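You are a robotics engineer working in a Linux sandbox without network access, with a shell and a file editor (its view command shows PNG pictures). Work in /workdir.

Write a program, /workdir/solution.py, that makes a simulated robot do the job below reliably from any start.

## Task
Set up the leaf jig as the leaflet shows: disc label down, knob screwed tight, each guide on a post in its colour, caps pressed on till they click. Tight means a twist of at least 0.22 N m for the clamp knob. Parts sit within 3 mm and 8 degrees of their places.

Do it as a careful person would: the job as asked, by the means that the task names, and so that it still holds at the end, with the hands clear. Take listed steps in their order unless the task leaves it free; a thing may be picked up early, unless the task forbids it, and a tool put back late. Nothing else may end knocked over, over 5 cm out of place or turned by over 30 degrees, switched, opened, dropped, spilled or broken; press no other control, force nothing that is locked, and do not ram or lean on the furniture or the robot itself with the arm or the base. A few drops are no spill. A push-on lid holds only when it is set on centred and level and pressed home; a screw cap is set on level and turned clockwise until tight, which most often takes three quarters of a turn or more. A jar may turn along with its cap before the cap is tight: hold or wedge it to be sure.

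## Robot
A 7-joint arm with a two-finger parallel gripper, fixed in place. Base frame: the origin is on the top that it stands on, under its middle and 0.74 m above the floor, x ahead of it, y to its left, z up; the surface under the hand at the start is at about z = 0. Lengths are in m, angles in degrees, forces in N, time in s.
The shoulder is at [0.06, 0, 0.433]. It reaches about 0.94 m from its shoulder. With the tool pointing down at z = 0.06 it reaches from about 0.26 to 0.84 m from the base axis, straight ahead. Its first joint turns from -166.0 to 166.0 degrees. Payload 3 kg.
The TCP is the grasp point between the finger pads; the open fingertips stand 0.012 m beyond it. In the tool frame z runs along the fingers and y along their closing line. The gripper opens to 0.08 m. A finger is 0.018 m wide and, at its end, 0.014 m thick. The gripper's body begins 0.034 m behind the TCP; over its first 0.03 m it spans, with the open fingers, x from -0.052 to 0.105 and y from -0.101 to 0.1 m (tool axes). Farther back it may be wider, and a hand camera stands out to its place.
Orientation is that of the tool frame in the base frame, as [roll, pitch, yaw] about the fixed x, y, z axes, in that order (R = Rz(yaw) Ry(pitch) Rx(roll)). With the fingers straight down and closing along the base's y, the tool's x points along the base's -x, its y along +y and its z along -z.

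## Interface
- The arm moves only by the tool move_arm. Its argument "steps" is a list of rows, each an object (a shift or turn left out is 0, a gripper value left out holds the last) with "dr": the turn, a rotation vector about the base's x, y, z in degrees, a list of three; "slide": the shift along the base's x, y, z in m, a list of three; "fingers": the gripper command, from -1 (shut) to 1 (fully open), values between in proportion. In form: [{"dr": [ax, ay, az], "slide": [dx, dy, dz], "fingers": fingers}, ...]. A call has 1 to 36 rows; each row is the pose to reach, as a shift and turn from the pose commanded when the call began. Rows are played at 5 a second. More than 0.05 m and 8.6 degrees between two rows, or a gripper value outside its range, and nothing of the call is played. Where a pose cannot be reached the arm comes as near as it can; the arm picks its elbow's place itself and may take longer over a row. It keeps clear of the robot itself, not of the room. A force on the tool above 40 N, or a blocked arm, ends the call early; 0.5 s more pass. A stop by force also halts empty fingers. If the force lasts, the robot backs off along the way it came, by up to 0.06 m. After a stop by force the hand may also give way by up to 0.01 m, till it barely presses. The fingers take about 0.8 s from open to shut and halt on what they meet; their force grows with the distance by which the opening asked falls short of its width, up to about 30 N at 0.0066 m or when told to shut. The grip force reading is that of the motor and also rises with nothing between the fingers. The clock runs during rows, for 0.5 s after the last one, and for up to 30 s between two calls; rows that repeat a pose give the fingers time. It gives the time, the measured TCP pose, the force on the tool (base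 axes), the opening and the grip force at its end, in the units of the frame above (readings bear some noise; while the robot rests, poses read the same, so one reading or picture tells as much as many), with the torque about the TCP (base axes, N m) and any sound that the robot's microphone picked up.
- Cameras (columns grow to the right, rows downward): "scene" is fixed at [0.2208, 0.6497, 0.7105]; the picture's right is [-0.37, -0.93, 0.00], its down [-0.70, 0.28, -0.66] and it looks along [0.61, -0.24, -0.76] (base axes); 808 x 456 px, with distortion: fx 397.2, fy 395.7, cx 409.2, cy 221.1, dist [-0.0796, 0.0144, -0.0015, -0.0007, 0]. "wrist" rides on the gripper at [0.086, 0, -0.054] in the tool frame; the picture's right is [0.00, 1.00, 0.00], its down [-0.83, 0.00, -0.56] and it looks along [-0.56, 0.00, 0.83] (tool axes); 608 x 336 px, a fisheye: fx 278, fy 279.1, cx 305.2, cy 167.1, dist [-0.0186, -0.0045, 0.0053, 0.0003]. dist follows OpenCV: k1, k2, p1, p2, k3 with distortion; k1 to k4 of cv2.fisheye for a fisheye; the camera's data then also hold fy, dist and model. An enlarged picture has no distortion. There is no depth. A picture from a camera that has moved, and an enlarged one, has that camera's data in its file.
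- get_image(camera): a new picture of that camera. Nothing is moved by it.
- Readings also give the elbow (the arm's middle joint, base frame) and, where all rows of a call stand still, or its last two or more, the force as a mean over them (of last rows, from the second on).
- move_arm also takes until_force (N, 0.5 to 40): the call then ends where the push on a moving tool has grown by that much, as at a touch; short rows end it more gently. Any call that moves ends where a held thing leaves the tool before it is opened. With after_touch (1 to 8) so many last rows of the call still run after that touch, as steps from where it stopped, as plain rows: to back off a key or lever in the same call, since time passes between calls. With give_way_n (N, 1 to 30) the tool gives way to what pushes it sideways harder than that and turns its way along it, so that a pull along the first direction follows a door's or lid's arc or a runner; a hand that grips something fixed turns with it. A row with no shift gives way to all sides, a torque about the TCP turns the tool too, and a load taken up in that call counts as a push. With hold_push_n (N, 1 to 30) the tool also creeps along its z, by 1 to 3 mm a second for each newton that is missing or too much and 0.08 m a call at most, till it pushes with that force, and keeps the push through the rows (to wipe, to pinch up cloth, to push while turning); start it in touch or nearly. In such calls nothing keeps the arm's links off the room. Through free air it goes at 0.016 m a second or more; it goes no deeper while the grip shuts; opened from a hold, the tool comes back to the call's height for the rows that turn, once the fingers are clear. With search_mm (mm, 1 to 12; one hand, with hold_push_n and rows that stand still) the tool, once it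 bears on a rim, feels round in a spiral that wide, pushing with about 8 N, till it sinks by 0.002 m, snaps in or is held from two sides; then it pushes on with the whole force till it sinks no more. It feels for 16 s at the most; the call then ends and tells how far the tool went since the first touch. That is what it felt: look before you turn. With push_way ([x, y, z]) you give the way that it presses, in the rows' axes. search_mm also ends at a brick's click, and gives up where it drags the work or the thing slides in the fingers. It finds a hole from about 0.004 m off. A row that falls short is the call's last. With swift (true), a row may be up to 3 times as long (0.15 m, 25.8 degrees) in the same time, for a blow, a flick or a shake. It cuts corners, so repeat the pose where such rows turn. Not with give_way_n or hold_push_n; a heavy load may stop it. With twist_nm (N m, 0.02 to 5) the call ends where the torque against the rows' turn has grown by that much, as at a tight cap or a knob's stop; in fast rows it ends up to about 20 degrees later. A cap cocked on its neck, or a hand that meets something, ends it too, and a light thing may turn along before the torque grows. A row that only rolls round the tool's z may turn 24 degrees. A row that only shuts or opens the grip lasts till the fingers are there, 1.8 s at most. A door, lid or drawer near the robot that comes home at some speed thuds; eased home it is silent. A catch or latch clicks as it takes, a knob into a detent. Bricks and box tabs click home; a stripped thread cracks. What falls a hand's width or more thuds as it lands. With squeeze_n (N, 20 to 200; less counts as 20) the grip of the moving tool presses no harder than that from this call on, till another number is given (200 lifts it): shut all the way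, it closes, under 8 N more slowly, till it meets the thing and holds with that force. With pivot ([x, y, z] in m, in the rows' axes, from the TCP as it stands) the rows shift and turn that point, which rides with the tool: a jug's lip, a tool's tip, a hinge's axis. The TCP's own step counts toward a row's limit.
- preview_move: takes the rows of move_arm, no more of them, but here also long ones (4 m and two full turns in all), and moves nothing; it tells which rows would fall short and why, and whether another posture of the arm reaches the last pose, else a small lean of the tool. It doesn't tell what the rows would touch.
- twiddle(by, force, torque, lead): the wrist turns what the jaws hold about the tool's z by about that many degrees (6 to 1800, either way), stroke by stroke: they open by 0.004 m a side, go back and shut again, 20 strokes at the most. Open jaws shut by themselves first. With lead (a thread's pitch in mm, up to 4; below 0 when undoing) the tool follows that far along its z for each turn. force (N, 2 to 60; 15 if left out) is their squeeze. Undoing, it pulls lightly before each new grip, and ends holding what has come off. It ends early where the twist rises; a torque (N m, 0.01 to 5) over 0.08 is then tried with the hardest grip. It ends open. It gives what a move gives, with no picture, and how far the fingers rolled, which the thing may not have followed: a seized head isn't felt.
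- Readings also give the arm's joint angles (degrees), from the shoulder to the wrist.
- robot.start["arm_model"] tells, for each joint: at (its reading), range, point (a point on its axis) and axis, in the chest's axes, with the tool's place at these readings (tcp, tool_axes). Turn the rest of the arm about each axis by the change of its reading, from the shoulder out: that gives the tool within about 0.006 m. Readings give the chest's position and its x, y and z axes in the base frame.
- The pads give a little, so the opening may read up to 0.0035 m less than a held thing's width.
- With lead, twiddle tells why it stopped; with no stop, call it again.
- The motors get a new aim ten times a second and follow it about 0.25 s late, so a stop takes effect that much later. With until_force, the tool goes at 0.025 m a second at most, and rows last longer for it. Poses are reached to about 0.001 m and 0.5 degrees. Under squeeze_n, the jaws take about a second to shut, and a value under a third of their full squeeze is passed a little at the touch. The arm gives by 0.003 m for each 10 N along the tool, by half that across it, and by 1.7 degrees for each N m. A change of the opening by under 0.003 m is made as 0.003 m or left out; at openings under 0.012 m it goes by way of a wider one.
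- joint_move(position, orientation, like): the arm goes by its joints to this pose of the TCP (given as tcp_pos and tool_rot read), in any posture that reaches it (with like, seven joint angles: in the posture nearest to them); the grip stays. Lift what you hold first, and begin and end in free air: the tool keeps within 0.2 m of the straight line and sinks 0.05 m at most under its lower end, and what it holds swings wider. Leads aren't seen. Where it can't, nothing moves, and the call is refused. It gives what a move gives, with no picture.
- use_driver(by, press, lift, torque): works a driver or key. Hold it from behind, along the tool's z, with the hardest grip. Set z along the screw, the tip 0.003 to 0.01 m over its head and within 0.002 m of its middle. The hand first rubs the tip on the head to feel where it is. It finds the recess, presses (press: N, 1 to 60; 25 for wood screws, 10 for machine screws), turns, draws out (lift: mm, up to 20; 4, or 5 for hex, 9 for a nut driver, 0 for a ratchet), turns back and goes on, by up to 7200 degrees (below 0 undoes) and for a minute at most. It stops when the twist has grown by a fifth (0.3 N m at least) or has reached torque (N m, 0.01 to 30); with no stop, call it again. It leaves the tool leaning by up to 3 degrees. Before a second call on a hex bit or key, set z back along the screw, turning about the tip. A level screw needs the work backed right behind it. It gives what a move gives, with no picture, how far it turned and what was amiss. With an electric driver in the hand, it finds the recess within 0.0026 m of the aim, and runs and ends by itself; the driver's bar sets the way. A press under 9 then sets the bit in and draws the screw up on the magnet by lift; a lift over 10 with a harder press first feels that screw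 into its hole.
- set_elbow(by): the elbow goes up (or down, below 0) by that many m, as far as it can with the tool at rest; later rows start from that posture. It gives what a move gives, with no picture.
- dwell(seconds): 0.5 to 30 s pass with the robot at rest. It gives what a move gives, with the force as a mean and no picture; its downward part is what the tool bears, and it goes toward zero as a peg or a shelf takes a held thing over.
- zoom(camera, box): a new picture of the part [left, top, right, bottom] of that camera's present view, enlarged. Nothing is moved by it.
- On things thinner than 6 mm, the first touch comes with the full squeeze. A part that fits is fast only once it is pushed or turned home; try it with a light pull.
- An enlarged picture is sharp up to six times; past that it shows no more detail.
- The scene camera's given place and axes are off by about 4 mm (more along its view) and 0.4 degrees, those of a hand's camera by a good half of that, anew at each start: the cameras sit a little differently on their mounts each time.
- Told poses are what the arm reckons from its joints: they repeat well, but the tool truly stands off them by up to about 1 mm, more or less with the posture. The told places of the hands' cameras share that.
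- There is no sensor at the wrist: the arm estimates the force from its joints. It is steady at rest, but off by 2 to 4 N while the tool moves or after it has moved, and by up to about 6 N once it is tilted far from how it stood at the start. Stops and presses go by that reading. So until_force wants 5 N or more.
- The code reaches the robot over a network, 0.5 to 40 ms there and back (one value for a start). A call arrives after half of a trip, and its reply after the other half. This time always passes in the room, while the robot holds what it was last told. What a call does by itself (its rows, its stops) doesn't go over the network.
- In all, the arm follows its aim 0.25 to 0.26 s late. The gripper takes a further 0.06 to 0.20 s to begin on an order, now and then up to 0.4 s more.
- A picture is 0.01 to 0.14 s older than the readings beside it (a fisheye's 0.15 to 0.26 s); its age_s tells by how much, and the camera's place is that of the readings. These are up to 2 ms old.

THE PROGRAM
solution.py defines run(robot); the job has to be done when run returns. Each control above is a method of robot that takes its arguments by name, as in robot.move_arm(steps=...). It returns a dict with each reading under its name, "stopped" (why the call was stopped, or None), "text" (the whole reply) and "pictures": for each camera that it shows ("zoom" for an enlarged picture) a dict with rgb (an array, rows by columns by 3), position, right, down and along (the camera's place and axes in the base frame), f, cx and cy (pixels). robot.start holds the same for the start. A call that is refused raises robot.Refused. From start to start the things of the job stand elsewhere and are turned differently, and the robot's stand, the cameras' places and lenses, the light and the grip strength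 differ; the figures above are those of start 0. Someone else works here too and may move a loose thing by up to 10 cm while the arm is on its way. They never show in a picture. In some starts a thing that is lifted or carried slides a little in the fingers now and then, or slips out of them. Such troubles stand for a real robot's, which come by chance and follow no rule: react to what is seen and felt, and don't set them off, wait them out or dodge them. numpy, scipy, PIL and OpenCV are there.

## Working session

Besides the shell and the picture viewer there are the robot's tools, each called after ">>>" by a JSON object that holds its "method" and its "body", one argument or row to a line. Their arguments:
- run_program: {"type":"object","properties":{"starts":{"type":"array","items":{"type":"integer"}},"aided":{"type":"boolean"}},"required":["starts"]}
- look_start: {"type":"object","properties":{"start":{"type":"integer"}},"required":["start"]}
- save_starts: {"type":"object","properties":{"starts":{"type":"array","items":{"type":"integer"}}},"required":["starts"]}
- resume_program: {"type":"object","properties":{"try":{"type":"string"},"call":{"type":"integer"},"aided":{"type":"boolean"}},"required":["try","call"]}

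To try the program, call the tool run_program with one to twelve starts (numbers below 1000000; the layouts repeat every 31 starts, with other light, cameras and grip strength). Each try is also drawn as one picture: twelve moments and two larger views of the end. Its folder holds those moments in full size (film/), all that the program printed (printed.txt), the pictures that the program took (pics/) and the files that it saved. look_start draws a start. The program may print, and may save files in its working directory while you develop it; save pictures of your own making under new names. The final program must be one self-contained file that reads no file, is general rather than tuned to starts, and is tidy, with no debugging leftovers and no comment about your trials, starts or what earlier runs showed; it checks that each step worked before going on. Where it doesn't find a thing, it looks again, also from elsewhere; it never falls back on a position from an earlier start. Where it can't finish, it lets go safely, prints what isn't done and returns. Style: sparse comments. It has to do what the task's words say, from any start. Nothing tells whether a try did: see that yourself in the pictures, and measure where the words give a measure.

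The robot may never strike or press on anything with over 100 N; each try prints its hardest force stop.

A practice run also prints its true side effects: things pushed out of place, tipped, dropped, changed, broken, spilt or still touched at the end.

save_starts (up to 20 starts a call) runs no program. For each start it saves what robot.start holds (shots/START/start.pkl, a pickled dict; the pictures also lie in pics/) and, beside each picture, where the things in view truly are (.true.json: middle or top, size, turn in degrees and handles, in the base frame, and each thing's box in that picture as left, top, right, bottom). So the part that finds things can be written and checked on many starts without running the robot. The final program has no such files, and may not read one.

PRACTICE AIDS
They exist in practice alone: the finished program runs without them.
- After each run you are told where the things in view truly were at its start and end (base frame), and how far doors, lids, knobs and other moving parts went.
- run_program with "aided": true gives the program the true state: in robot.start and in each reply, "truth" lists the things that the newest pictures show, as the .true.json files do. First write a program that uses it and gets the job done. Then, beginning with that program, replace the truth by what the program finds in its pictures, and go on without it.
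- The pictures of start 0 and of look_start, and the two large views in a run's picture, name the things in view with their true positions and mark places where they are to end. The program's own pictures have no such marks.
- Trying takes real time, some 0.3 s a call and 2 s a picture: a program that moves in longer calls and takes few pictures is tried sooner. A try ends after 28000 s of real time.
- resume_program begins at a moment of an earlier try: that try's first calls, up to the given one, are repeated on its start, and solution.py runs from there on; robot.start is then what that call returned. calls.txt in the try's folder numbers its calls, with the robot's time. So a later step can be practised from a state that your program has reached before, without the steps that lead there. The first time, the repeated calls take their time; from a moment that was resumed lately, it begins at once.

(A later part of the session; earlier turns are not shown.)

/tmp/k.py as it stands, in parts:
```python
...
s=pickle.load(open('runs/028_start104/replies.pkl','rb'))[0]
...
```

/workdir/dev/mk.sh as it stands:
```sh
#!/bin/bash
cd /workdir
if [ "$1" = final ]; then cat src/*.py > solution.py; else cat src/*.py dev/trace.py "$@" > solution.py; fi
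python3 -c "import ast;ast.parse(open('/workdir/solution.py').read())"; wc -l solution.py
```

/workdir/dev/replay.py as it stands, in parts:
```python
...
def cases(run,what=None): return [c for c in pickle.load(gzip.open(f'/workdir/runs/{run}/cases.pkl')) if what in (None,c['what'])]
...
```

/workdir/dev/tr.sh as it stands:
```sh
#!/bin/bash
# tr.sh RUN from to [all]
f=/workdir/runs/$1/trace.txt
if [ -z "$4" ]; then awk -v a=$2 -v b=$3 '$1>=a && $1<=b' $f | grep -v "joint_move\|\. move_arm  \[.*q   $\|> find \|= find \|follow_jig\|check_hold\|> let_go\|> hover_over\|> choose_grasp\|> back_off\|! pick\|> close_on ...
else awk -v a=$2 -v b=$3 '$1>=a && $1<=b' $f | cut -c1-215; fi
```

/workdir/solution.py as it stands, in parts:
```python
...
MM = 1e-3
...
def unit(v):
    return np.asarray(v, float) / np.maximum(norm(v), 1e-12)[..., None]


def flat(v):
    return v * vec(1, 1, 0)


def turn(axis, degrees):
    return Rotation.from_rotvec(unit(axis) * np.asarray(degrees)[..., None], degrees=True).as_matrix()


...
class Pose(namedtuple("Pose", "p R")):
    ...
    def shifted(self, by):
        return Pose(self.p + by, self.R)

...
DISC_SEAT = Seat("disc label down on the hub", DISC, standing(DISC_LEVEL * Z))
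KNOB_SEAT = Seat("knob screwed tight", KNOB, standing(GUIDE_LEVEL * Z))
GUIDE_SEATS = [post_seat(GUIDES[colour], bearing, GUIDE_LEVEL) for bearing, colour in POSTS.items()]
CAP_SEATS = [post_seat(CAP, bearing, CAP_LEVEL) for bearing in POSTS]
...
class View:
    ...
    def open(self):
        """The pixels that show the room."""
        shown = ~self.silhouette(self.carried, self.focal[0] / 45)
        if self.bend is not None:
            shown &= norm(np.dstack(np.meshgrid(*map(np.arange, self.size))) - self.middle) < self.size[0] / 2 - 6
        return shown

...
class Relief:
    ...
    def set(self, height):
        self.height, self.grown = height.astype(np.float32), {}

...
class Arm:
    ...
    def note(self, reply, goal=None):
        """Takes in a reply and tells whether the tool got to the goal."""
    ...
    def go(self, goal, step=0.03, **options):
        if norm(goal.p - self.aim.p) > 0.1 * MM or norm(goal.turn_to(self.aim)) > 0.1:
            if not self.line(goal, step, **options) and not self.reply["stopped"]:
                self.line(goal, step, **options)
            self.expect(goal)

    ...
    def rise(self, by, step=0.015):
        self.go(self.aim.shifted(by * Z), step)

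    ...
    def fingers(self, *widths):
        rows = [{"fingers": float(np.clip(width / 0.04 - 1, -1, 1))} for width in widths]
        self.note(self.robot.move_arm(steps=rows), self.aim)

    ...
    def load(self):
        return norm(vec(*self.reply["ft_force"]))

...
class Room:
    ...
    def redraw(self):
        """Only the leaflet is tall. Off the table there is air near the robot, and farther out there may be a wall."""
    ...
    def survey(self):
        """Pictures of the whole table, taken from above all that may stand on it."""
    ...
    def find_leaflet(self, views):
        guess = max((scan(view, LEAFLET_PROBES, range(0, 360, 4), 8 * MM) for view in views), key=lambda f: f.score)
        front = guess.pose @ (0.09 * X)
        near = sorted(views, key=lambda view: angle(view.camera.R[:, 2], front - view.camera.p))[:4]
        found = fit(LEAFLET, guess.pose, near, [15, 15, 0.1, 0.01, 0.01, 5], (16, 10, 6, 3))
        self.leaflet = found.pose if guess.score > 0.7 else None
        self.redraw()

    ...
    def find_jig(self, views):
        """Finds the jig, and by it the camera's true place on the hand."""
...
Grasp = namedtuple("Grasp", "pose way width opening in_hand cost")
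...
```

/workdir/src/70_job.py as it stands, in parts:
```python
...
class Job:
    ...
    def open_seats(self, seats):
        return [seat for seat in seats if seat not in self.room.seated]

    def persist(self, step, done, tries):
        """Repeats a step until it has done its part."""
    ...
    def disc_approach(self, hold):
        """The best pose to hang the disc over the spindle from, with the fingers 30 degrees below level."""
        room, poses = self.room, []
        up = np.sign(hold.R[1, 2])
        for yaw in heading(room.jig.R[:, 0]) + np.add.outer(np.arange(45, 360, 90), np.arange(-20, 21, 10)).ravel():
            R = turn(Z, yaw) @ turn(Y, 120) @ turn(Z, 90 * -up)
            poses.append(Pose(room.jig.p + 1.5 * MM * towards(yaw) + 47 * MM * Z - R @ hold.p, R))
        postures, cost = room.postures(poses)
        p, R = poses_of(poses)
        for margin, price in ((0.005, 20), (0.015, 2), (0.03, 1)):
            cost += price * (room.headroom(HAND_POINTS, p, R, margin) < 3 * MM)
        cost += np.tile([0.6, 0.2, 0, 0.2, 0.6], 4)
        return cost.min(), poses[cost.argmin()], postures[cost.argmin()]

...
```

>>> {"method": "resume_program", "body": {
  "try": "028_start105",
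  "call": 105,
  "aided": true
}}

```text
start 105: the program ran to its end; ended at 142 s after 12 calls; force stops 0; side effects: none; picture: runs/034_start105/film.png
truly, at the start (base frame, m): leaf jig base middle [0.555, 0.18, 0.029], turned -135.0 degrees; recordable disc middle [0.758, 0.281, 0.071], turned 45.0 degrees; red arc guide middle [0.712, 0.447, 0.019], turned 28.0 degrees; blue arc guide middle [0.59, 0.333, 0.018], turned -153.0 degrees; red arc guide middle [0.416, 0.083, 0.019], turned 135.0 degrees; blue arc guide middle [0.346, 0.018, 0.019], turned 135.0 degrees; black post cap middle [0.719, 0.296, 0.019], turned 79.0 degrees; black post cap middle [0.44, -0.023, 0.019], turned -132.0 degrees; black post cap middle [0.468, 0.149, 0.007], turned -143.0 degrees; clamp knob middle [0.319, -0.087, 0.017], turned -46.0 degrees
truly, at the end (base frame, m): leaf jig base middle [0.555, 0.18, 0.029], turned -135.0 degrees; recordable disc middle [0.559, 0.177, 0.048], turned 45.0 degrees; red arc guide middle [0.712, 0.447, 0.019], turned 28.0 degrees; blue arc guide middle [0.59, 0.333, 0.018], turned -153.0 degrees; red arc guide middle [0.416, 0.083, 0.019], turned 135.0 degrees; blue arc guide middle [0.346, 0.018, 0.019], turned 135.0 degrees; black post cap middle [0.782, 0.425, 0.007], turned 55.0 degrees; black post cap middle [0.719, 0.296, 0.019], turned 79.0 degrees; black post cap middle [0.44, -0.023, 0.019], turned -132.0 degrees; black post cap middle [0.468, 0.149, 0.007], turned -143.0 degrees; clamp knob middle [0.319, -0.087, 0.017], turned -46.0 degrees; jig knob board middle [0.41, 0.021, 0.006], turned -135.0 degrees; jig disc board middle [0.714, 0.325, 0.016], turned -135.0 degrees; leaf jig leaflet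 middle [0.76, 0.045, 0.133], turned -128.0 degrees; rigging stand middle [0.537, 0.198, -0.253], turned -135.0 degrees
held [0.5224 0.212  0.0747] 0.0006 [([0.556, 0.178, 0.047], 30)]
open [0.5224 0.212  0.0747] 0.03 [([0.559, 0.177, 0.048], 34)]
open [0.5224 0.212  0.0745] 0.0552 [([0.559, 0.177, 0.048], 34)]
open [0.5225 0.2122 0.0746] 0.08 [([0.559, 0.177, 0.048], 34)]
back [0.5013 0.2341 0.0749] 0.08 [([0.559, 0.177, 0.048], 34)]
up [0.5007 0.2336 0.1549] 0.08 [([0.559, 0.177, 0.048], 34)]
```

```bash
cd /workdir; sed -i 's/1.5 \* MM \* towards(yaw) + 47 \* MM \* Z - R @ hold.p/1.5 * MM * towards(yaw) + 48.5 * MM * Z - R @ hold.p/' src/70_job.py; grep -c "48.5" src/70_job.py
cat > dev/mkresume.py <<'EOF'
"""mkresume.py RUN body.py : solution.py = sources + trace + a Job rebuilt from the run's first case + body(job)"""
import sys,pickle,gzip,base64,glob,numpy as np
run,body=sys.argv[1:3]; n=int(sys.argv[3]) if len(sys.argv)>3 else 0
start=pickle.load(open(f'/workdir/runs/{run}/replies.pkl','rb'))[0]
cs=pickle.load(gzip.open(f'/workdir/runs/{run}/cases.pkl')); c=([x for x in cs if x['n']<=n] or cs or [None])[-1 if n else 0]
blob=base64.b64encode(gzip.compress(pickle.dumps((start,c)))).decode()
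src=''.join(open(f).read() for f in sorted(glob.glob('/workdir/src/*.py')))
src+=f'''
import pickle as _pk, gzip as _gz, base64 as _b64
def run(robot):
    start, c = _pk.loads(_gz.decompress(_b64.b64decode("{blob}")))
    start['pictures']['wrist']['rgb'] = np.zeros((336, 608, 3), np.uint8)
    robot.start = start
    job = Job(robot); job.arm.note(robot.dwell(seconds=0.5)); r = job.room; P = lambda p: p and Pose(*p); eye = job.arm.eye
    if c:
        S = {{x.name: x for x in [DISC_SEAT, KNOB_SEAT, *GUIDE_SEATS, *CAP_SEATS]}}
        eye.mount, eye.cast = P(c['mount']), c['cast']
        r.jig, r.rack, r.leaflet = P(c['jig']), P(c['rack']), P(c['leaflet']); r.seated = [S[x] for x in c['seated']]
        r.carved.set(c['carved'] / 500); r.table = np.unpackbits(c['table'])[:r.carved.height.size].reshape(r.carved.height.shape) > 0; r.redraw()
    body(job)
'''+open(body).read()+open('/workdir/dev/trace.py').read()
open('/workdir/solution.py','w').write(src)
EOF
cat > /tmp/body.py <<'EOF'
def body(job):
    arm, room = job.arm, job.room
    home, q = arm.pose, arm.joints
    hold = Pose(54.9 * MM * Z, turn(X, -90) @ turn(Z, 90)); hold = Pose(hold.p, np.column_stack([np.cross(Y, Y * 0 + Z) * 0 + Z, X, Y]))
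    job.disc_release = Grasp(home, home.R[:, 2], 1.2 * MM, 0.03, hold, 0), q
    for width in (0.03, 0.055, 0.08):
        arm.fingers(*np.linspace(arm.width + 4 * MM, width, 5))
    arm.held, job.pending, job.secured = None, DISC_SEAT, True
    arm.go(arm.aim.shifted(-0.03 * unit(flat(home.R[:, 2]))), 0.005)
    arm.rise(0.08)
    views = room.survey(); room.find_leaflet(views); room.find_jig(views)
    job.persist(job.mount_disc, lambda: not job.open_seats([DISC_SEAT]), 8)
    print('seated', [s.name for s in room.seated])
EOF
python3 dev/mkresume.py 028_start105 /tmp/body.py
```

```text
1
```

>>> {"method": "resume_program", "body": {
  "try": "028_start105",
  "call": 105,
  "aided": true
}}

```text
start 105: the program ran to its end; ended at 276 s after 113 calls; force stops 0; side effects: none; picture: runs/035_start105/film.png
truly, at the start (base frame, m): leaf jig base middle [0.555, 0.18, 0.029], turned -135.0 degrees; recordable disc middle [0.758, 0.281, 0.071], turned 45.0 degrees; red arc guide middle [0.712, 0.447, 0.019], turned 28.0 degrees; blue arc guide middle [0.59, 0.333, 0.018], turned -153.0 degrees; red arc guide middle [0.416, 0.083, 0.019], turned 135.0 degrees; blue arc guide middle [0.346, 0.018, 0.019], turned 135.0 degrees; black post cap middle [0.719, 0.296, 0.019], turned 79.0 degrees; black post cap middle [0.44, -0.023, 0.019], turned -132.0 degrees; black post cap middle [0.468, 0.149, 0.007], turned -143.0 degrees; clamp knob middle [0.319, -0.087, 0.017], turned -46.0 degrees
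truly, at the end (base frame, m): leaf jig base middle [0.555, 0.18, 0.029], turned -135.0 degrees; recordable disc middle [0.555, 0.18, 0.037], turned 46.0 degrees; red arc guide middle [0.712, 0.447, 0.019], turned 28.0 degrees; blue arc guide middle [0.59, 0.333, 0.018], turned -153.0 degrees; red arc guide middle [0.416, 0.083, 0.019], turned 135.0 degrees; blue arc guide middle [0.346, 0.018, 0.019], turned 135.0 degrees; black post cap middle [0.782, 0.425, 0.007], turned 55.0 degrees; black post cap middle [0.719, 0.296, 0.019], turned 79.0 degrees; black post cap middle [0.44, -0.023, 0.019], turned -132.0 degrees; black post cap middle [0.468, 0.149, 0.007], turned -143.0 degrees; clamp knob middle [0.319, -0.087, 0.017], turned -46.0 degrees; jig knob board middle [0.41, 0.021, 0.006], turned -135.0 degrees; leaf jig leaflet middle [0.76, 0.045, 0.133], turned -128.0 degrees; jig disc board middle [0.714, 0.325, 0.016], turned -135.0 degrees
Trying again: not seen in place: disc label down on the hub
seated ['disc label down on the hub']
calls 113 wall 121 cpu 5
```

```bash
cd /workdir; dev/mk.sh
```

```text
1952 solution.py
```

>>> {"method": "run_program", "body": {
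  "starts": [114,124,125,126,127,128,129,130,131,132,133,134],
  "aided": true
}}

```text
start 114: the program ran to its end; ended at 1187 s after 796 calls; force stops 0; side effects: none; picture: runs/036_start114/film.png
truly, at the start (base frame, m): leaf jig base middle [0.265, 0.42, 0.029], turned -90.0 degrees; recordable disc middle [0.341, 0.633, 0.071], turned 85.0 degrees; red arc guide middle [0.183, 0.75, 0.015], turned -159.0 degrees; blue arc guide middle [0.187, 0.639, 0.018], turned 166.0 degrees; red arc guide middle [0.239, 0.264, 0.019], turned 178.0 degrees; blue arc guide middle [0.232, 0.168, 0.019], turned 178.0 degrees; black post cap middle [0.295, 0.756, 0.009], turned 171.0 degrees; black post cap middle [0.321, 0.72, 0.019], turned -156.0 degrees; black post cap middle [0.255, 0.074, 0.007], turned 65.0 degrees; black post cap middle [0.345, 0.095, 0.007], turned -16.0 degrees; clamp knob middle [0.402, 0.171, 0.018], turned -94.0 degrees; jig disc board middle [0.279, 0.638, 0.016], turned -95.0 degrees; leaf jig leaflet middle [0.535, 0.487, 0.133], turned -92.0 degrees; jig knob board middle [0.277, 0.214, 0.006], turned -92.0 degrees
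truly, at the end (base frame, m): leaf jig base middle [0.265, 0.419, 0.029], turned -90.0 degrees; recordable disc middle [0.265, 0.419, 0.037], turned 89.0 degrees; red arc guide middle [0.305, 0.379, 0.044], turned -45.0 degrees; blue arc guide middle [0.223, 0.377, 0.044], turned -135.0 degrees; red arc guide middle [0.225, 0.46, 0.044], turned 135.0 degrees; blue arc guide middle [0.308, 0.462, 0.044], turned 45.0 degrees; black post cap middle [0.319, 0.365, 0.058], turned 48.0 degrees; black post cap middle [0.211, 0.474, 0.058], turned -157.0 degrees; black post cap middle [0.319, 0.474, 0.058], turned 37.0 degrees; black post cap middle [0.21, 0.365, 0.058], turned 88.0 degrees; clamp knob middle [0.265, 0.419, 0.054], turned 64.0 degrees; jig knob board middle [0.277, 0.214, 0.006], turned -92.0 degrees; leaf jig leaflet middle [0.535, 0.487, 0.133], turned -92.0 degrees; jig disc board middle [0.279, 0.638, 0.016], turned -95.0 degrees
Trying again: there is no clear way
Trying again: the cap is no longer where it was
The leaf jig is set up.
calls 796 wall 1506 cpu 64

start 124: the program ran to its end; ended at 1189 s after 816 calls; force stops 0; side effects: none; picture: runs/036_start124/film.png
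truly, at the start (base frame, m): leaf jig base middle [0.52, 0.145, 0.029], turned -135.0 degrees; recordable disc middle [0.722, 0.246, 0.071], turned 45.0 degrees; red arc guide middle [0.747, 0.401, 0.014], turned -46.0 degrees; blue arc guide middle [0.59, 0.273, 0.019], turned -99.0 degrees; red arc guide middle [0.422, 0.031, 0.019], turned -132.0 degrees; blue arc guide middle [0.325, -0.032, 0.019], turned 143.0 degrees; black post cap middle [0.779, 0.353, 0.007], turned -5.0 degrees; black post cap middle [0.64, 0.216, 0.019], turned -135.0 degrees; black post cap middle [0.541, -0.033, 0.009], turned -137.0 degrees; black post cap middle [0.402, -0.133, 0.009], turned -138.0 degrees; clamp knob middle [0.438, -0.069, 0.029], turned 9.0 degrees; jig disc board middle [0.679, 0.29, 0.016], turned -135.0 degrees; leaf jig leaflet middle [0.688, -0.052, 0.133], turned -143.0 degrees; jig knob board middle [0.375, -0.014, 0.006], turned -135.0 degrees
truly, at the end (base frame, m): leaf jig base middle [0.519, 0.144, 0.029], turned -136.0 degrees; recordable disc middle [0.519, 0.144, 0.037], turned 44.0 degrees; red arc guide middle [0.52, 0.201, 0.044], turned 89.0 degrees; blue arc guide middle [0.579, 0.143, 0.044], turned -1.0 degrees; red arc guide middle [0.518, 0.087, 0.044], turned -91.0 degrees; blue arc guide middle [0.459, 0.145, 0.044], turned 179.0 degrees; black post cap middle [0.518, 0.067, 0.058], turned 95.0 degrees; black post cap middle [0.521, 0.221, 0.058], turned -119.0 degrees; black post cap middle [0.442, 0.146, 0.058], turned -159.0 degrees; black post cap middle [0.596, 0.143, 0.058], turned 167.0 degrees; clamp knob middle [0.519, 0.144, 0.054], turned 23.0 degrees; jig knob board middle [0.375, -0.014, 0.006], turned -135.0 degrees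; jig disc board middle [0.679, 0.29, 0.016], turned -135.0 degrees; leaf jig leaflet middle [0.688, -0.052, 0.133], turned -143.0 degrees
Trying again: the arm didn't get there (stopped in row 6: the held thing left the tool; the commanded pose is now the measured one)
The leaf jig is set up.
calls 816 wall 1510 cpu 69

start 125: the program ran to its end; ended at 1177 s after 766 calls; force stops 0; side effects: none; picture: runs/036_start125/film.png
truly, at the start (base frame, m): leaf jig base middle [0.265, 0.42, 0.029], turned -90.0 degrees; recordable disc middle [0.337, 0.635, 0.071], turned 90.0 degrees; red arc guide middle [0.182, 0.692, 0.019], turned -33.0 degrees; blue arc guide middle [0.179, 0.578, 0.017], turned -56.0 degrees; red arc guide middle [0.249, 0.271, 0.019], turned -153.0 degrees; blue arc guide middle [0.232, 0.157, 0.019], turned -180.0 degrees; black post cap middle [0.342, 0.751, 0.007], turned 162.0 degrees; black post cap middle [0.328, 0.548, 0.019], turned 150.0 degrees; black post cap middle [0.383, 0.245, 0.009], turned -88.0 degrees; black post cap middle [0.376, 0.217, 0.007], turned 146.0 degrees; clamp knob middle [0.335, 0.167, 0.029], turned -99.0 degrees; leaf jig leaflet middle [0.519, 0.439, 0.133], turned -94.0 degrees; jig knob board middle [0.275, 0.205, 0.006], turned -90.0 degrees
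truly, at the end (base frame, m): leaf jig base middle [0.265, 0.419, 0.029], turned -91.0 degrees; recordable disc middle [0.265, 0.419, 0.037], turned 88.0 degrees; red arc guide middle [0.304, 0.379, 0.044], turned -46.0 degrees; blue arc guide middle [0.221, 0.378, 0.044], turned -136.0 degrees; red arc guide middle [0.226, 0.46, 0.044], turned 134.0 degrees; blue arc guide middle [0.308, 0.461, 0.044], turned 44.0 degrees; black post cap middle [0.32, 0.472, 0.058], turned -42.0 degrees; black post cap middle [0.209, 0.366, 0.058], turned 88.0 degrees; black post cap middle [0.211, 0.475, 0.058], turned -41.0 degrees; black post cap middle [0.318, 0.364, 0.058], turned 160.0 degrees; clamp knob middle [0.265, 0.419, 0.054], turned -82.0 degrees; jig knob board middle [0.275, 0.205, 0.006], turned -90.0 degrees; jig disc board middle [0.275, 0.635, 0.016], turned -90.0 degrees; leaf jig leaflet middle [0.519, 0.439, 0.133], turned -94.0 degrees
The leaf jig is set up.
calls 766 wall 1486 cpu 68

start 126: the program ran to its end; ended at 1149 s after 747 calls; force stops 0; side effects: none; picture: runs/036_start126/film.png
truly, at the start (base frame, m): leaf jig base middle [0.265, 0.47, 0.029], turned -90.0 degrees; recordable disc middle [0.337, 0.685, 0.071], turned 90.0 degrees; red arc guide middle [0.198, 0.791, 0.019], turned 144.0 degrees; blue arc guide middle [0.261, 0.636, 0.019], turned 176.0 degrees; red arc guide middle [0.229, 0.312, 0.019], turned 27.0 degrees; blue arc guide middle [0.232, 0.207, 0.019], turned -180.0 degrees; black post cap middle [0.291, 0.725, 0.019], turned 151.0 degrees; black post cap middle [0.339, 0.78, 0.019], turned 76.0 degrees; black post cap middle [0.329, 0.229, 0.019], turned -35.0 degrees; black post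 cap middle [0.363, 0.193, 0.019], turned -83.0 degrees; clamp knob middle [0.366, 0.09, 0.017], turned -146.0 degrees; jig knob board middle [0.275, 0.255, 0.006], turned -90.0 degrees; leaf jig leaflet middle [0.54, 0.47, 0.133], turned -88.0 degrees; jig disc board middle [0.275, 0.685, 0.016], turned -90.0 degrees
truly, at the end (base frame, m): leaf jig base middle [0.265, 0.469, 0.029], turned -90.0 degrees; recordable disc middle [0.266, 0.469, 0.037], turned 88.0 degrees; red arc guide middle [0.225, 0.51, 0.044], turned 135.0 degrees; blue arc guide middle [0.223, 0.427, 0.044], turned -135.0 degrees; red arc guide middle [0.305, 0.429, 0.044], turned -46.0 degrees; blue arc guide middle [0.308, 0.511, 0.044], turned 44.0 degrees; black post cap middle [0.211, 0.524, 0.058], turned 129.0 degrees; black post cap middle [0.319, 0.414, 0.058], turned -45.0 degrees; black post cap middle [0.21, 0.415, 0.058], turned 41.0 degrees; black post cap middle [0.32, 0.523, 0.058], turned -63.0 degrees; clamp knob middle [0.265, 0.469, 0.054], turned -89.0 degrees; leaf jig leaflet middle [0.54, 0.47, 0.133], turned -88.0 degrees; jig disc board middle [0.275, 0.685, 0.016], turned -90.0 degrees; jig knob board middle [0.275, 0.255, 0.006], turned -90.0 degrees
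The leaf jig is set up.
calls 747 wall 1494 cpu 70

start 127: the program ran to its end; ended at 1016 s after 653 calls; force stops 0; side effects: none; picture: runs/036_start127/film.png
truly, at the start (base frame, m): leaf jig base middle [0.52, 0.145, 0.029], turned -135.0 degrees; recordable disc middle [0.718, 0.247, 0.071], turned 43.0 degrees; red arc guide middle [0.684, 0.354, 0.019], turned -121.0 degrees; blue arc guide middle [0.612, 0.291, 0.019], turned 133.0 degrees; red arc guide middle [0.391, 0.047, 0.019], turned 37.0 degrees; blue arc guide middle [0.31, -0.018, 0.019], turned 135.0 degrees; black post cap middle [0.646, 0.214, 0.019], turned 42.0 degrees; black post cap middle [0.796, 0.313, 0.019], turned -173.0 degrees; black post cap middle [0.488, -0.013, 0.019], turned -16.0 degrees; black post cap middle [0.272, -0.116, 0.007], turned -117.0 degrees; clamp knob middle [0.433, -0.051, 0.029], turned -13.0 degrees; leaf jig leaflet middle [0.658, -0.046, 0.133], turned -132.0 degrees; jig knob board middle [0.375, -0.014, 0.006], turned -135.0 degrees; jig disc board middle [0.676, 0.292, 0.016], turned -137.0 degrees
truly, at the end (base frame, m): leaf jig base middle [0.519, 0.145, 0.029], turned -135.0 degrees; recordable disc middle [0.52, 0.145, 0.037], turned 44.0 degrees; red arc guide middle [0.52, 0.202, 0.044], turned 90.0 degrees; blue arc guide middle [0.459, 0.146, 0.044], turned 180.0 degrees; red arc guide middle [0.519, 0.088, 0.044], turned -90.0 degrees; blue arc guide middle [0.58, 0.145, 0.044], turned 0.0 degrees; black post cap middle [0.442, 0.146, 0.058], turned 35.0 degrees; black post cap middle [0.52, 0.222, 0.058], turned 105.0 degrees; black post cap middle [0.519, 0.068, 0.058], turned 139.0 degrees;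 black post cap middle [0.596, 0.145, 0.058], turned -9.0 degrees; clamp knob middle [0.519, 0.145, 0.054], turned 6.0 degrees; leaf jig leaflet middle [0.658, -0.046, 0.133], turned -132.0 degrees; jig disc board middle [0.676, 0.293, 0.016], turned -137.0 degrees; jig knob board middle [0.375, -0.014, 0.006], turned -135.0 degrees
Trying again: the cap is no longer where it was
The leaf jig is set up.
calls 653 wall 1313 cpu 53

start 128: the program ran to its end; ended at 983 s after 629 calls; force stops 0; side effects: none; picture: runs/036_start128/film.png
truly, at the start (base frame, m): leaf jig base middle [0.265, 0.47, 0.029], turned -90.0 degrees; recordable disc middle [0.336, 0.685, 0.071], turned 90.0 degrees; red arc guide middle [0.2, 0.788, 0.019], turned -23.0 degrees; blue arc guide middle [0.191, 0.603, 0.019], turned 60.0 degrees; red arc guide middle [0.225, 0.34, 0.019], turned -3.0 degrees; blue arc guide middle [0.232, 0.207, 0.019], turned -180.0 degrees; black post cap middle [0.308, 0.69, 0.019], turned -176.0 degrees; black post cap middle [0.362, 0.255, 0.019], turned -32.0 degrees; black post cap middle [0.32, 0.325, 0.019], turned 170.0 degrees; clamp knob middle [0.401, 0.168, 0.017], turned -92.0 degrees
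truly, at the end (base frame, m): leaf jig base middle [0.265, 0.469, 0.029], turned -91.0 degrees; recordable disc middle [0.265, 0.469, 0.037], turned 89.0 degrees; red arc guide middle [0.225, 0.51, 0.044], turned 134.0 degrees; blue arc guide middle [0.307, 0.511, 0.044], turned 44.0 degrees; red arc guide middle [0.304, 0.429, 0.044], turned -46.0 degrees; blue arc guide middle [0.222, 0.427, 0.044], turned -136.0 degrees; black post cap middle [0.209, 0.415, 0.058], turned -25.0 degrees; black post cap middle [0.211, 0.524, 0.058], turned 164.0 degrees; black post cap middle [0.32, 0.523, 0.058], turned 21.0 degrees; black post cap middle [0.318, 0.414, 0.058], turned 177.0 degrees; clamp knob middle [0.265, 0.469, 0.054], turned -165.0 degrees; jig disc board middle [0.275, 0.685, 0.016], turned -90.0 degrees; leaf jig leaflet middle [0.539, 0.467, 0.133], turned -85.0 degrees; jig knob board middle [0.275, 0.255, 0.006], turned -90.0 degrees
The leaf jig is set up.
calls 629 wall 1321 cpu 51

start 129: the program ran to its end; ended at 1015 s after 648 calls; force stops 1, the hardest at 40 N; side effects: none; picture: runs/036_start129/film.png
truly, at the start (base frame, m): leaf jig base middle [0.45, 0.161, 0.029], turned -144.0 degrees; recordable disc middle [0.687, 0.211, 0.071], turned 45.0 degrees; red arc guide middle [0.643, 0.367, 0.019], turned 6.0 degrees; blue arc guide middle [0.584, 0.257, 0.019], turned -145.0 degrees; red arc guide middle [0.345, 0.012, 0.019], turned 135.0 degrees; blue arc guide middle [0.275, -0.053, 0.019], turned 135.0 degrees; black post cap middle [0.668, 0.247, 0.019], turned 107.0 degrees; black post cap middle [0.63, 0.155, 0.019], turned 132.0 degrees; black post cap middle [0.353, 0.098, 0.007], turned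 -172.0 degrees; black post cap middle [0.464, 0.014, 0.007], turned 17.0 degrees; clamp knob middle [0.376, -0.109, 0.029], turned -95.0 degrees; jig knob board middle [0.339, -0.05, 0.006], turned -135.0 degrees; jig disc board middle [0.644, 0.254, 0.016], turned -135.0 degrees; leaf jig leaflet middle [0.618, -0.137, 0.133], turned -128.0 degrees
truly, at the end (base frame, m): leaf jig base middle [0.446, 0.161, 0.029], turned -149.0 degrees; recordable disc middle [0.446, 0.16, 0.037], turned 30.0 degrees; red arc guide middle [0.432, 0.106, 0.044], turned -104.0 degrees; blue arc guide middle [0.504, 0.147, 0.044], turned -14.0 degrees; red arc guide middle [0.46, 0.215, 0.044], turned 76.0 degrees; blue arc guide middle [0.388, 0.175, 0.044], turned 166.0 degrees; black post cap middle [0.52, 0.142, 0.058], turned 145.0 degrees; black post cap middle [0.371, 0.179, 0.058], turned 72.0 degrees; black post cap middle [0.427, 0.086, 0.058], turned -150.0 degrees; black post cap middle [0.464, 0.236, 0.058], turned -91.0 degrees; clamp knob middle [0.446, 0.161, 0.054], turned -57.0 degrees; jig knob board middle [0.339, -0.05, 0.006], turned -135.0 degrees; jig disc board middle [0.643, 0.254, 0.016], turned -135.0 degrees
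The leaf jig is set up.
calls 648 wall 1304 cpu 49

start 130: the program ran to its end; ended at 1058 s after 691 calls; force stops 0; side effects: none; picture: runs/036_start130/film.png
truly, at the start (base frame, m): leaf jig base middle [0.265, 0.47, 0.029], turned -90.0 degrees; recordable disc middle [0.334, 0.683, 0.071], turned 91.0 degrees; red arc guide middle [0.231, 0.728, 0.019], turned -179.0 degrees; blue arc guide middle [0.171, 0.638, 0.016], turned -92.0 degrees; red arc guide middle [0.197, 0.328, 0.019], turned -101.0 degrees; blue arc guide middle [0.232, 0.207, 0.019], turned -180.0 degrees; black post cap middle [0.265, 0.8, 0.007], turned 56.0 degrees; black post cap middle [0.347, 0.599, 0.019], turned 119.0 degrees; black post cap middle [0.351, 0.135, 0.009], turned 9.0 degrees; black post cap middle [0.347, 0.242, 0.019], turned -134.0 degrees; clamp knob middle [0.297, 0.179, 0.029], turned -2.0 degrees
truly, at the end (base frame, m): leaf jig base middle [0.265, 0.468, 0.029], turned -91.0 degrees; recordable disc middle [0.265, 0.468, 0.037], turned 89.0 degrees; red arc guide middle [0.226, 0.509, 0.044], turned 134.0 degrees; blue arc guide middle [0.308, 0.51, 0.044], turned 44.0 degrees; red arc guide middle [0.305, 0.427, 0.044], turned -45.0 degrees; blue arc guide middle [0.222, 0.426, 0.044], turned -136.0 degrees; black post cap middle [0.319, 0.413, 0.058], turned -154.0 degrees; black post cap middle [0.211, 0.523, 0.058], turned 101.0 degrees; black post cap middle [0.32, 0.522, 0.058], turned -27.0 degrees; black post cap middle [0.21, 0.414, 0.058], turned -58.0 degrees; clamp knob middle [0.265, 0.468, 0.054], turned 34.0 degrees; jig disc board middle [0.272, 0.682, 0.016], turned -89.0 degrees; leaf jig leaflet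 middle [0.522, 0.603, 0.133], turned -93.0 degrees; jig knob board middle [0.275, 0.255, 0.006], turned -90.0 degrees
The leaf jig is set up.
calls 691 wall 1402 cpu 55

start 131: the program ran to its end; ended at 263 s after 203 calls; force stops 0; side effects: jig knob is still touched; picture: runs/036_start131/film.png
truly, at the start (base frame, m): leaf jig base middle [0.265, 0.47, 0.029], turned -90.0 degrees; recordable disc middle [0.336, 0.685, 0.071], turned 90.0 degrees; red arc guide middle [0.179, 0.757, 0.017], turned -100.0 degrees; blue arc guide middle [0.216, 0.614, 0.019], turned 163.0 degrees; red arc guide middle [0.258, 0.322, 0.019], turned -15.0 degrees; blue arc guide middle [0.233, 0.21, 0.019], turned 178.0 degrees; black post cap middle [0.288, 0.712, 0.019], turned 93.0 degrees; black post cap middle [0.3, 0.605, 0.019], turned -90.0 degrees; black post cap middle [0.396, 0.352, 0.007], turned -154.0 degrees; black post cap middle [0.284, 0.182, 0.019], turned -82.0 degrees; clamp knob middle [0.451, 0.2, 0.017], turned 28.0 degrees; orange club t-shirt middle [0.339, -0.036, 0.039], its own corners (two of the hem, then the upper outer ends) [[0.242, -0.051, 0.006], [0.331, -0.069, 0.006], [0.412, -0.1, 0.005], [0.303, 0.045, 0.005]], the middle of its top edge [0.438, 0.001, 0.015], 21% lying open; jig knob board middle [0.278, 0.257, 0.006], turned -92.0 degrees; shirt basket middle [0.34, -0.04, 0.033], turned -90.0 degrees
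truly, at the end (base frame, m): leaf jig base middle [0.265, 0.47, 0.029], turned -90.0 degrees; recordable disc middle [0.265, 0.47, 0.037], turned 89.0 degrees; red arc guide middle [0.179, 0.757, 0.017], turned -100.0 degrees; blue arc guide middle [0.216, 0.614, 0.019], turned 163.0 degrees; red arc guide middle [0.258, 0.322, 0.019], turned -15.0 degrees; blue arc guide middle [0.233, 0.21, 0.019], turned 178.0 degrees; black post cap middle [0.288, 0.712, 0.019], turned 93.0 degrees; black post cap middle [0.3, 0.605, 0.019], turned -90.0 degrees; clamp knob middle [0.079, 0.511, 0.117], turned 0.0 degrees; jig disc board middle [0.275, 0.685, 0.016], turned -90.0 degrees; jig knob board middle [0.278, 0.257, 0.006], turned -92.0 degrees; leaf jig leaflet middle [0.512, 0.525, 0.133], turned -92.0 degrees
Trying again: there is no clear way
Trying again: there is no clear way
Trying again: there is no clear way
Trying again: there is no clear way
Trying again: there is no clear way
Trying again: there is no clear way
Trying again: there is no clear way
Trying again: there is no clear way
Trying again: there is no clear way
Trying again: there is no clear way
Trying again: there is no clear way
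Trying again: there is no clear way
Trying again: there is no clear way
^^^^^^
SystemError: dev abort

calls 203 wall 343 cpu 25

start 132: the program ran to its end; ended at 895 s after 555 calls; force stops 0; side effects: none; picture: runs/036_start132/film.png
truly, at the start (base frame, m): leaf jig base middle [0.52, 0.145, 0.029], turned -135.0 degrees; recordable disc middle [0.72, 0.234, 0.071], turned 42.0 degrees; red arc guide middle [0.704, 0.371, 0.019], turned 46.0 degrees; blue arc guide middle [0.605, 0.334, 0.019], turned -21.0 degrees; red arc guide middle [0.378, 0.048, 0.019], turned 136.0 degrees; blue arc guide middle [0.309, -0.019, 0.019], turned 136.0 degrees; black post cap middle [0.725, 0.279, 0.019], turned 117.0 degrees; black post cap middle [0.676, 0.231, 0.019], turned 137.0 degrees; black post cap middle [0.459, -0.022, 0.019], turned -2.0 degrees; black post cap middle [0.521, -0.004, 0.007], turned -158.0 degrees; clamp knob middle [0.376, -0.104, 0.029], turned 57.0 degrees; orange club t-shirt middle [0.214, -0.265, 0.039], its own corners (two of the hem, then the upper outer ends) [[0.135, -0.208, 0.006], [0.186, -0.283, 0.006], [0.221, -0.362, 0.005], [0.246, -0.182, 0.005]], the middle of its top edge [0.31, -0.309, 0.015], 21% lying open; shirt basket middle [0.212, -0.269, 0.033], turned -135.0 degrees; jig knob board middle [0.373, -0.015, 0.006], turned -134.0 degrees; leaf jig leaflet middle [0.663, -0.045, 0.133], turned -136.0 degrees
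truly, at the end (base frame, m): leaf jig base middle [0.519, 0.144, 0.029], turned -135.0 degrees; recordable disc middle [0.519, 0.144, 0.037], turned 45.0 degrees; red arc guide middle [0.52, 0.088, 0.044], turned -90.0 degrees; blue arc guide middle [0.46, 0.144, 0.044], turned 180.0 degrees; red arc guide middle [0.519, 0.201, 0.044], turned 90.0 degrees; blue arc guide middle [0.579, 0.145, 0.044], turned 0.0 degrees; black post cap middle [0.596, 0.145, 0.058], turned 149.0 degrees; black post cap middle [0.519, 0.221, 0.058], turned 128.0 degrees; black post cap middle [0.52, 0.067, 0.058], turned 146.0 degrees; black post cap middle [0.442, 0.144, 0.058], turned -128.0 degrees; clamp knob middle [0.519, 0.144, 0.054], turned 90.0 degrees; leaf jig leaflet middle [0.663, -0.045, 0.133], turned -136.0 degrees; jig knob board middle [0.373, -0.015, 0.006], turned -134.0 degrees; jig disc board middle [0.681, 0.281, 0.016], turned -137.0 degrees
The leaf jig is set up.
calls 555 wall 1222 cpu 40

start 133: the program ran to its end; ended at 947 s after 607 calls; force stops 0; side effects: none; picture: runs/036_start133/film.png
truly, at the start (base frame, m): leaf jig base middle [0.52, 0.145, 0.029], turned -135.0 degrees; recordable disc middle [0.73, 0.242, 0.071], turned 52.0 degrees; red arc guide middle [0.682, 0.392, 0.019], turned -122.0 degrees; blue arc guide middle [0.618, 0.27, 0.019], turned 142.0 degrees; red arc guide middle [0.381, 0.048, 0.019], turned 135.0 degrees; blue arc guide middle [0.31, -0.018, 0.019], turned 135.0 degrees; black post cap middle [0.589, 0.33, 0.007], turned -93.0 degrees; black post cap middle [0.703, 0.303, 0.019], turned 91.0 degrees; black post cap middle [0.521, 0.005, 0.007], turned 136.0 degrees; black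 post cap middle [0.458, 0.004, 0.019], turned 23.0 degrees; clamp knob middle [0.42, -0.091, 0.029], turned -45.0 degrees; jig disc board middle [0.681, 0.281, 0.016], turned -128.0 degrees; jig knob board middle [0.375, -0.014, 0.006], turned -135.0 degrees; leaf jig leaflet middle [0.662, -0.088, 0.133], turned -136.0 degrees
truly, at the end (base frame, m): leaf jig base middle [0.519, 0.145, 0.029], turned -135.0 degrees; recordable disc middle [0.52, 0.145, 0.037], turned 45.0 degrees; red arc guide middle [0.52, 0.088, 0.044], turned -90.0 degrees; blue arc guide middle [0.46, 0.145, 0.044], turned -179.0 degrees; red arc guide middle [0.52, 0.202, 0.044], turned 90.0 degrees; blue arc guide middle [0.58, 0.146, 0.044], turned 0.0 degrees; black post cap middle [0.519, 0.222, 0.058], turned -40.0 degrees; black post cap middle [0.596, 0.146, 0.058], turned 157.0 degrees; black post cap middle [0.442, 0.145, 0.058], turned 166.0 degrees; black post cap middle [0.52, 0.068, 0.058], turned 25.0 degrees; clamp knob middle [0.519, 0.145, 0.054], turned -18.0 degrees; jig disc board middle [0.681, 0.281, 0.016], turned -128.0 degrees; jig knob board middle [0.375, -0.014, 0.006], turned -135.0 degrees; leaf jig leaflet middle [0.662, -0.088, 0.133], turned -136.0 degrees
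Trying again: the disc didn't go over the spindle
Trying again: the arm didn't get there (the held thing left the tool; the commanded pose is now the measured one)
Trying again: the blue guide didn't go on
The leaf jig is set up.
calls 607 wall 1309 cpu 45

start 134: the program ran to its end; ended at 1213 s after 831 calls; force stops 0; side effects: none; picture: runs/036_start134/film.png
truly, at the start (base frame, m): leaf jig base middle [0.265, 0.47, 0.029], turned -90.0 degrees; recordable disc middle [0.341, 0.671, 0.071], turned 89.0 degrees; red arc guide middle [0.198, 0.749, 0.019], turned 124.0 degrees; blue arc guide middle [0.236, 0.625, 0.019], turned 179.0 degrees; red arc guide middle [0.235, 0.303, 0.019], turned -180.0 degrees; blue arc guide middle [0.232, 0.207, 0.019], turned -180.0 degrees; black post cap middle [0.306, 0.657, 0.019], turned 19.0 degrees; black post cap middle [0.304, 0.616, 0.019], turned 175.0 degrees; black post cap middle [0.375, 0.404, 0.007], turned -137.0 degrees; black post cap middle [0.376, 0.209, 0.007], turned -77.0 degrees; clamp knob middle [0.399, 0.266, 0.017], turned -92.0 degrees
truly, at the end (base frame, m): leaf jig base middle [0.265, 0.469, 0.029], turned -91.0 degrees; recordable disc middle [0.265, 0.469, 0.037], turned 89.0 degrees; red arc guide middle [0.304, 0.428, 0.044], turned -45.0 degrees; blue arc guide middle [0.222, 0.427, 0.044], turned -135.0 degrees; red arc guide middle [0.225, 0.51, 0.044], turned 134.0 degrees; blue arc guide middle [0.308, 0.511, 0.044], turned 44.0 degrees; black post cap middle [0.211, 0.524, 0.058], turned 8.0 degrees; black post cap middle [0.21, 0.415, 0.058], turned -134.0 degrees; black post cap middle [0.32, 0.523, 0.058], turned -63.0 degrees; black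 post cap middle [0.319, 0.414, 0.058], turned 43.0 degrees; clamp knob middle [0.265, 0.469, 0.054], turned 3.0 degrees; leaf jig leaflet middle [0.521, 0.527, 0.133], turned -90.0 degrees; jig disc board middle [0.279, 0.672, 0.016], turned -91.0 degrees; jig knob board middle [0.275, 0.255, 0.006], turned -90.0 degrees
Trying again: there is no clear way
Trying again: the cap is no longer where it was
The leaf jig is set up.
calls 831 wall 1516 cpu 71
```

```bash
cd /workdir/dev; ./tr.sh 036_start131 150 195 all | grep -v "fit Fit" | tail -42; echo; grep -B12 "didn't go over" ../runs/036_start133/trace.txt | cut -c1-200; echo; grep -B6 -A4 "force on the tool\|stopped.*force" ../runs/036_start129/trace.txt | cut -c1-220 | head -40
```

```text
 159   > examine knob [ 80. 500.  17.]
 160    . move_arm  [ 79.8 499.7  98.6] F [-1.  -0.2  1.2] w 0.0479 0.1 q   
 161    . move_arm  [ 79.9 500.8 100. ] F [-1.4  1.1  0.6] w 0.0479 0.0 q   
 162    . joint_move  [ 81.4 537.4 172.2] F [-0.3  1.9 -0.3] w 0.0479 0.1 q [87 39  0 99  2 76  2]  
 167    . joint_move  [ 72.9 444.4 167.5] F [-1.5  1.   0.8] w 0.0479 0.1 q [ 88  15   1 147  -1  17   4]  
 172    . joint_move  [ 91.8 496.3 167.8] F [-0.1 -0.9 -0.1] w 0.0479 0.0 q [ 88  21  -2 137   1  22 -74]  
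 173    . joint_move  [114.4 544.6 167.1] F [-0.6 -0.6 -0.1] w 0.0479 0.1 q [  80   26    4  127   -3   27 -148]  
 177   = examine [[V,V,V],[ 78.2 509.7  17. ]] 0.9s
 177   = recognise Fit(<[ 78.2 527.7  18. ] tilt 90.2@-90 x@-3.0> s=0.86 sup=468) 1.1s
 177     truth clamp knob [ 0.3  0.2 -0.1] 90
 177  = find [<[ 78.2 527.7  18. ] tilt 90.2@-90 x@-3.0>,[V,V,V]] 2.0s
 177  > plan knob <[ 78.2 527.7  18. ] tilt 90.2@-90 x@-3.0> [V,V,V]
 177   = plan_grasps [235] 0.8s
 177  = plan [Grasp(<[ 78.3 500.8  20.3] tilt 165.0@90 x@-89.7> open 49 inhand <[-25.4   0.    9.2] tilt 104.8@0 x@-90.0> cost 6.63),[ 86.  40.   1. 138.  -1. -13.  -3.]] 0.9s
 178  . move_arm  [114.5 544.1 167.1] F [-0.4  0.1  0.9] w 0.0479 0.1 q   
 179  . joint_move  [ 94.  527.6 126.2] F [-0.7  0.1  2.2] w 0.0479 0.0 q [ 84  30   2 134  -1   8 -76]  
 180  . joint_move  [ 78.7 500.3 100.2] F [-0.8  0.1  0. ] w 0.0479 0.0 q [ 85  33   4 141   7 -10 -10]  
 181  . move_arm {'until_force': 12} [ 78.3 500.3  65.2] F [-1.5 -0.1  1.9] w 0.0479 0.0 q   
 183  > close_on knob Grasp(<[ 78.6 500.2  20.4] tilt 165.0@90 x@-89.7> open 49 inhand <[-25.4   0.    9.2] tilt 104.8@0 x@-90.0> cost 6.63)
 185   . move_arm  [ 78.3 500.3  65.3] F [-1.5 -0.1  1.9] w 0.0479 0.0 q   
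 186   . move_arm {'until_force': 7} [ 78.6 500.5  20.8] F [-1.3  0.1  0.9] w 0.0479 0.0 q   
 187   . move_arm  [ 78.4 500.4  20.7] F [-0.6 -0.1  1. ] w 0.0342 33.3 q   
 188  . move_arm  [ 78.1 499.4  65.5] F [-0.6  0.2 -0.4] w 0.0342 33.3 q   
 190  > check_hold V
 190  = check_hold 0.0011 0.2s
 190    held <[-25.8  -0.1  10.3] tilt 103.6@1 x@-89.0>
 190 > set_down
 190 ! set_down Trouble('there is no clear way')
 190 > back_off
 192  . move_arm  [ 78.5 499.9 120.1] F [-1.   0.  -0.5] w 0.0342 33.0 q   
 192 > set_down
 192 ! set_down Trouble('there is no clear way')
 192 > back_off
 193 > set_down
 193 ! set_down Trouble('there is no clear way')
 193 > back_off
 194 > set_down
 194 ! set_down Trouble('there is no clear way')
 194 > back_off
 195 > set_down
 195 ! set_down Trouble('there is no clear way')
 195 > back_off

  94  . move_arm  [729.4 243.5 180.3] F [0.6 0.3 1. ] w 0.0008 25.0 q   
  95  . joint_move  [587.7 212.9 230.2] F [-0.9 -0.9 -0.4] w 0.0008 24.5 q [ 33  26  -3 114 -40  57  14]  
  96  . joint_move  [488.3 177.6 180.3] F [ 0.2 -0.5 -0.6] w 0.0008 24.7 q [ 47  23  -8 139 -84  57  68]  
  97  . move_arm  [488.  177.  135.4] F [-1.  -0.5 -0.3] w 0.0008 25.1 q   
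  99     fit Fit(<[519.3 144.3   0. ] tilt 0.0@-127 x@90.0> s=0.97 sup=205) moved [-1.1 -0.6  0. ] [-0.   0.  -0.4]
  99  = follow_jig 0.0008 0.1s
  99  > check_disc_hold
 101  = check_disc_hold 0.0000 0.0s
 102  . move_arm  [487.1 176.2 100.4] F [-0.3 -1.9 -1.1] w 0.0004 25.4 q   
 103  . move_arm {'until_force': 7} [486.9 176.9  77.1] F [ 0.9 -1.3  2.9] w 0.0004 25.5 q   
 103  > check_disc_hold
 105  = check_disc_hold 0.0060 0.0s
 105 ! place_disc Trouble("the disc didn't go over the spindle")

 154   = check_hold 0.0001 0.0s
 154     held <[-0.  -0.1 29.4] tilt 179.4@164 x@151.7>
 154      fit Fit(<[449.9 161.6   0. ] tilt 0.0@-156 x@81.2> s=0.93 sup=135) moved [0.2 0.5 0. ] [ 0. -0.  0.]
 154   = follow_jig 0.0005 0.1s
 154  = hover_over [knob screwed tight,<[449.6 161.8  66.7] tilt 179.4@-31 x@132.9>] 0.2s
 155  . move_arm  [449.8 162.1  85.2] F [ 0.  -1.  -1.7] w 0.0342 31.1 q   
 156  . move_arm {'until_force': 7} [449.5 161.6  72.9] F [ 0.2  0.  -0.3] w 0.0344 30.8 q  stopped in row 6: the force on the tool changed by as much as was asked; the commanded pose now lies on the ro 
 156  > let_go
 157   . move_arm  [449.7 161.6  72.9] F [ 0.7  0.2 -0.4] w 0.0484 0.2 q   
 157  > tighten
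 157   > twist 720 0.3000
--
 220   = check_hold 0.0001 0.0s
 220     held <[-0.2 -0.1 14. ] tilt 179.9@-32 x@-89.2>
 220      fit Fit(<[446.7 160.8   0. ] tilt 0.0@-177 x@76.4> s=1.00 sup=83) moved [-0.1 -0.1  0. ] [-0.  -0.   0.1]
 220   = follow_jig 0.0002 0.0s
 220  = hover_over [red guide on red post 1,<[464.6 235.9  51.4] tilt 179.9@-161 x@167.2>] 0.2s
 221  . move_arm  [464.7 236.1  76.8] F [-1.2 -1.  -0.4] w 0.0214 31.3 q   
 222  . move_arm {'until_force': 7} [464.7 235.9  51.6] F [-1.1 -0.4  1.4] w 0.0214 31.4 q  stopped in row 8: the force on the tool changed by as much as was asked; the commanded pose now lies on the ro 
 222  > let_go
 223   . move_arm  [464.7 235.9  51.7] F [-0.6 -0.8  0.9] w 0.0354 0.1 q   
 224  . move_arm  [464.7 236.5 101.5] F [ 0.6 -1.8 -1. ] w 0.0354 0.1 q   
 224 > finish
--
 315   = check_hold 0.0001 0.0s
 315     held <[-0.2  0.2 14.3] tilt 179.6@-116 x@89.9>
 315      fit Fit(<[447.  160.5   0. ] tilt 0.0@145 x@76.5> s=0.99 sup=74) moved [ 0.5 -1.   0. ] [-0. -0. -0.]
 315   = follow_jig 0.0011 0.0s
 315  = hover_over [blue guide on blue post 1,<[371.9 178.8  51.7] tilt 179.6@-167 x@76.4>] 0.2s
 316  . move_arm  [371.7 179.1  76.9] F [-0.3 -1.  -0.2] w 0.0214 31.0 q   
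 317  . move_arm {'until_force': 7} [372.1 178.8  51.8] F [ 0.  -1.2  0.2] w 0.0214 30.5 q  stopped in row 8: the force on the tool changed by as much as was asked; the commanded pose now lies on the ro 
 317  > let_go
 318   . move_arm  [372.1 178.8  51.7] F [ 0.2 -0.9 -0.4] w 0.0354 0.0 q   
 319  . move_arm  [371.7 178.7 102.2] F [ 0.9 -1.5 -0.4] w 0.0354 0.1 q   
 319 > finish
--
 365   = check_hold 0.0003 0.0s
 365     held <[ 0.2  0.2 14.1] tilt 179.8@-124 x@90.0>
 365      fit Fit(<[446.9 161.3   0. ] tilt 0.0@-151 x@76.4> s=0.99 sup=74) moved [-0.2  0.7 -0. ] [ 0.   0.  -0.1]
 365   = follow_jig 0.0007 0.0s
```

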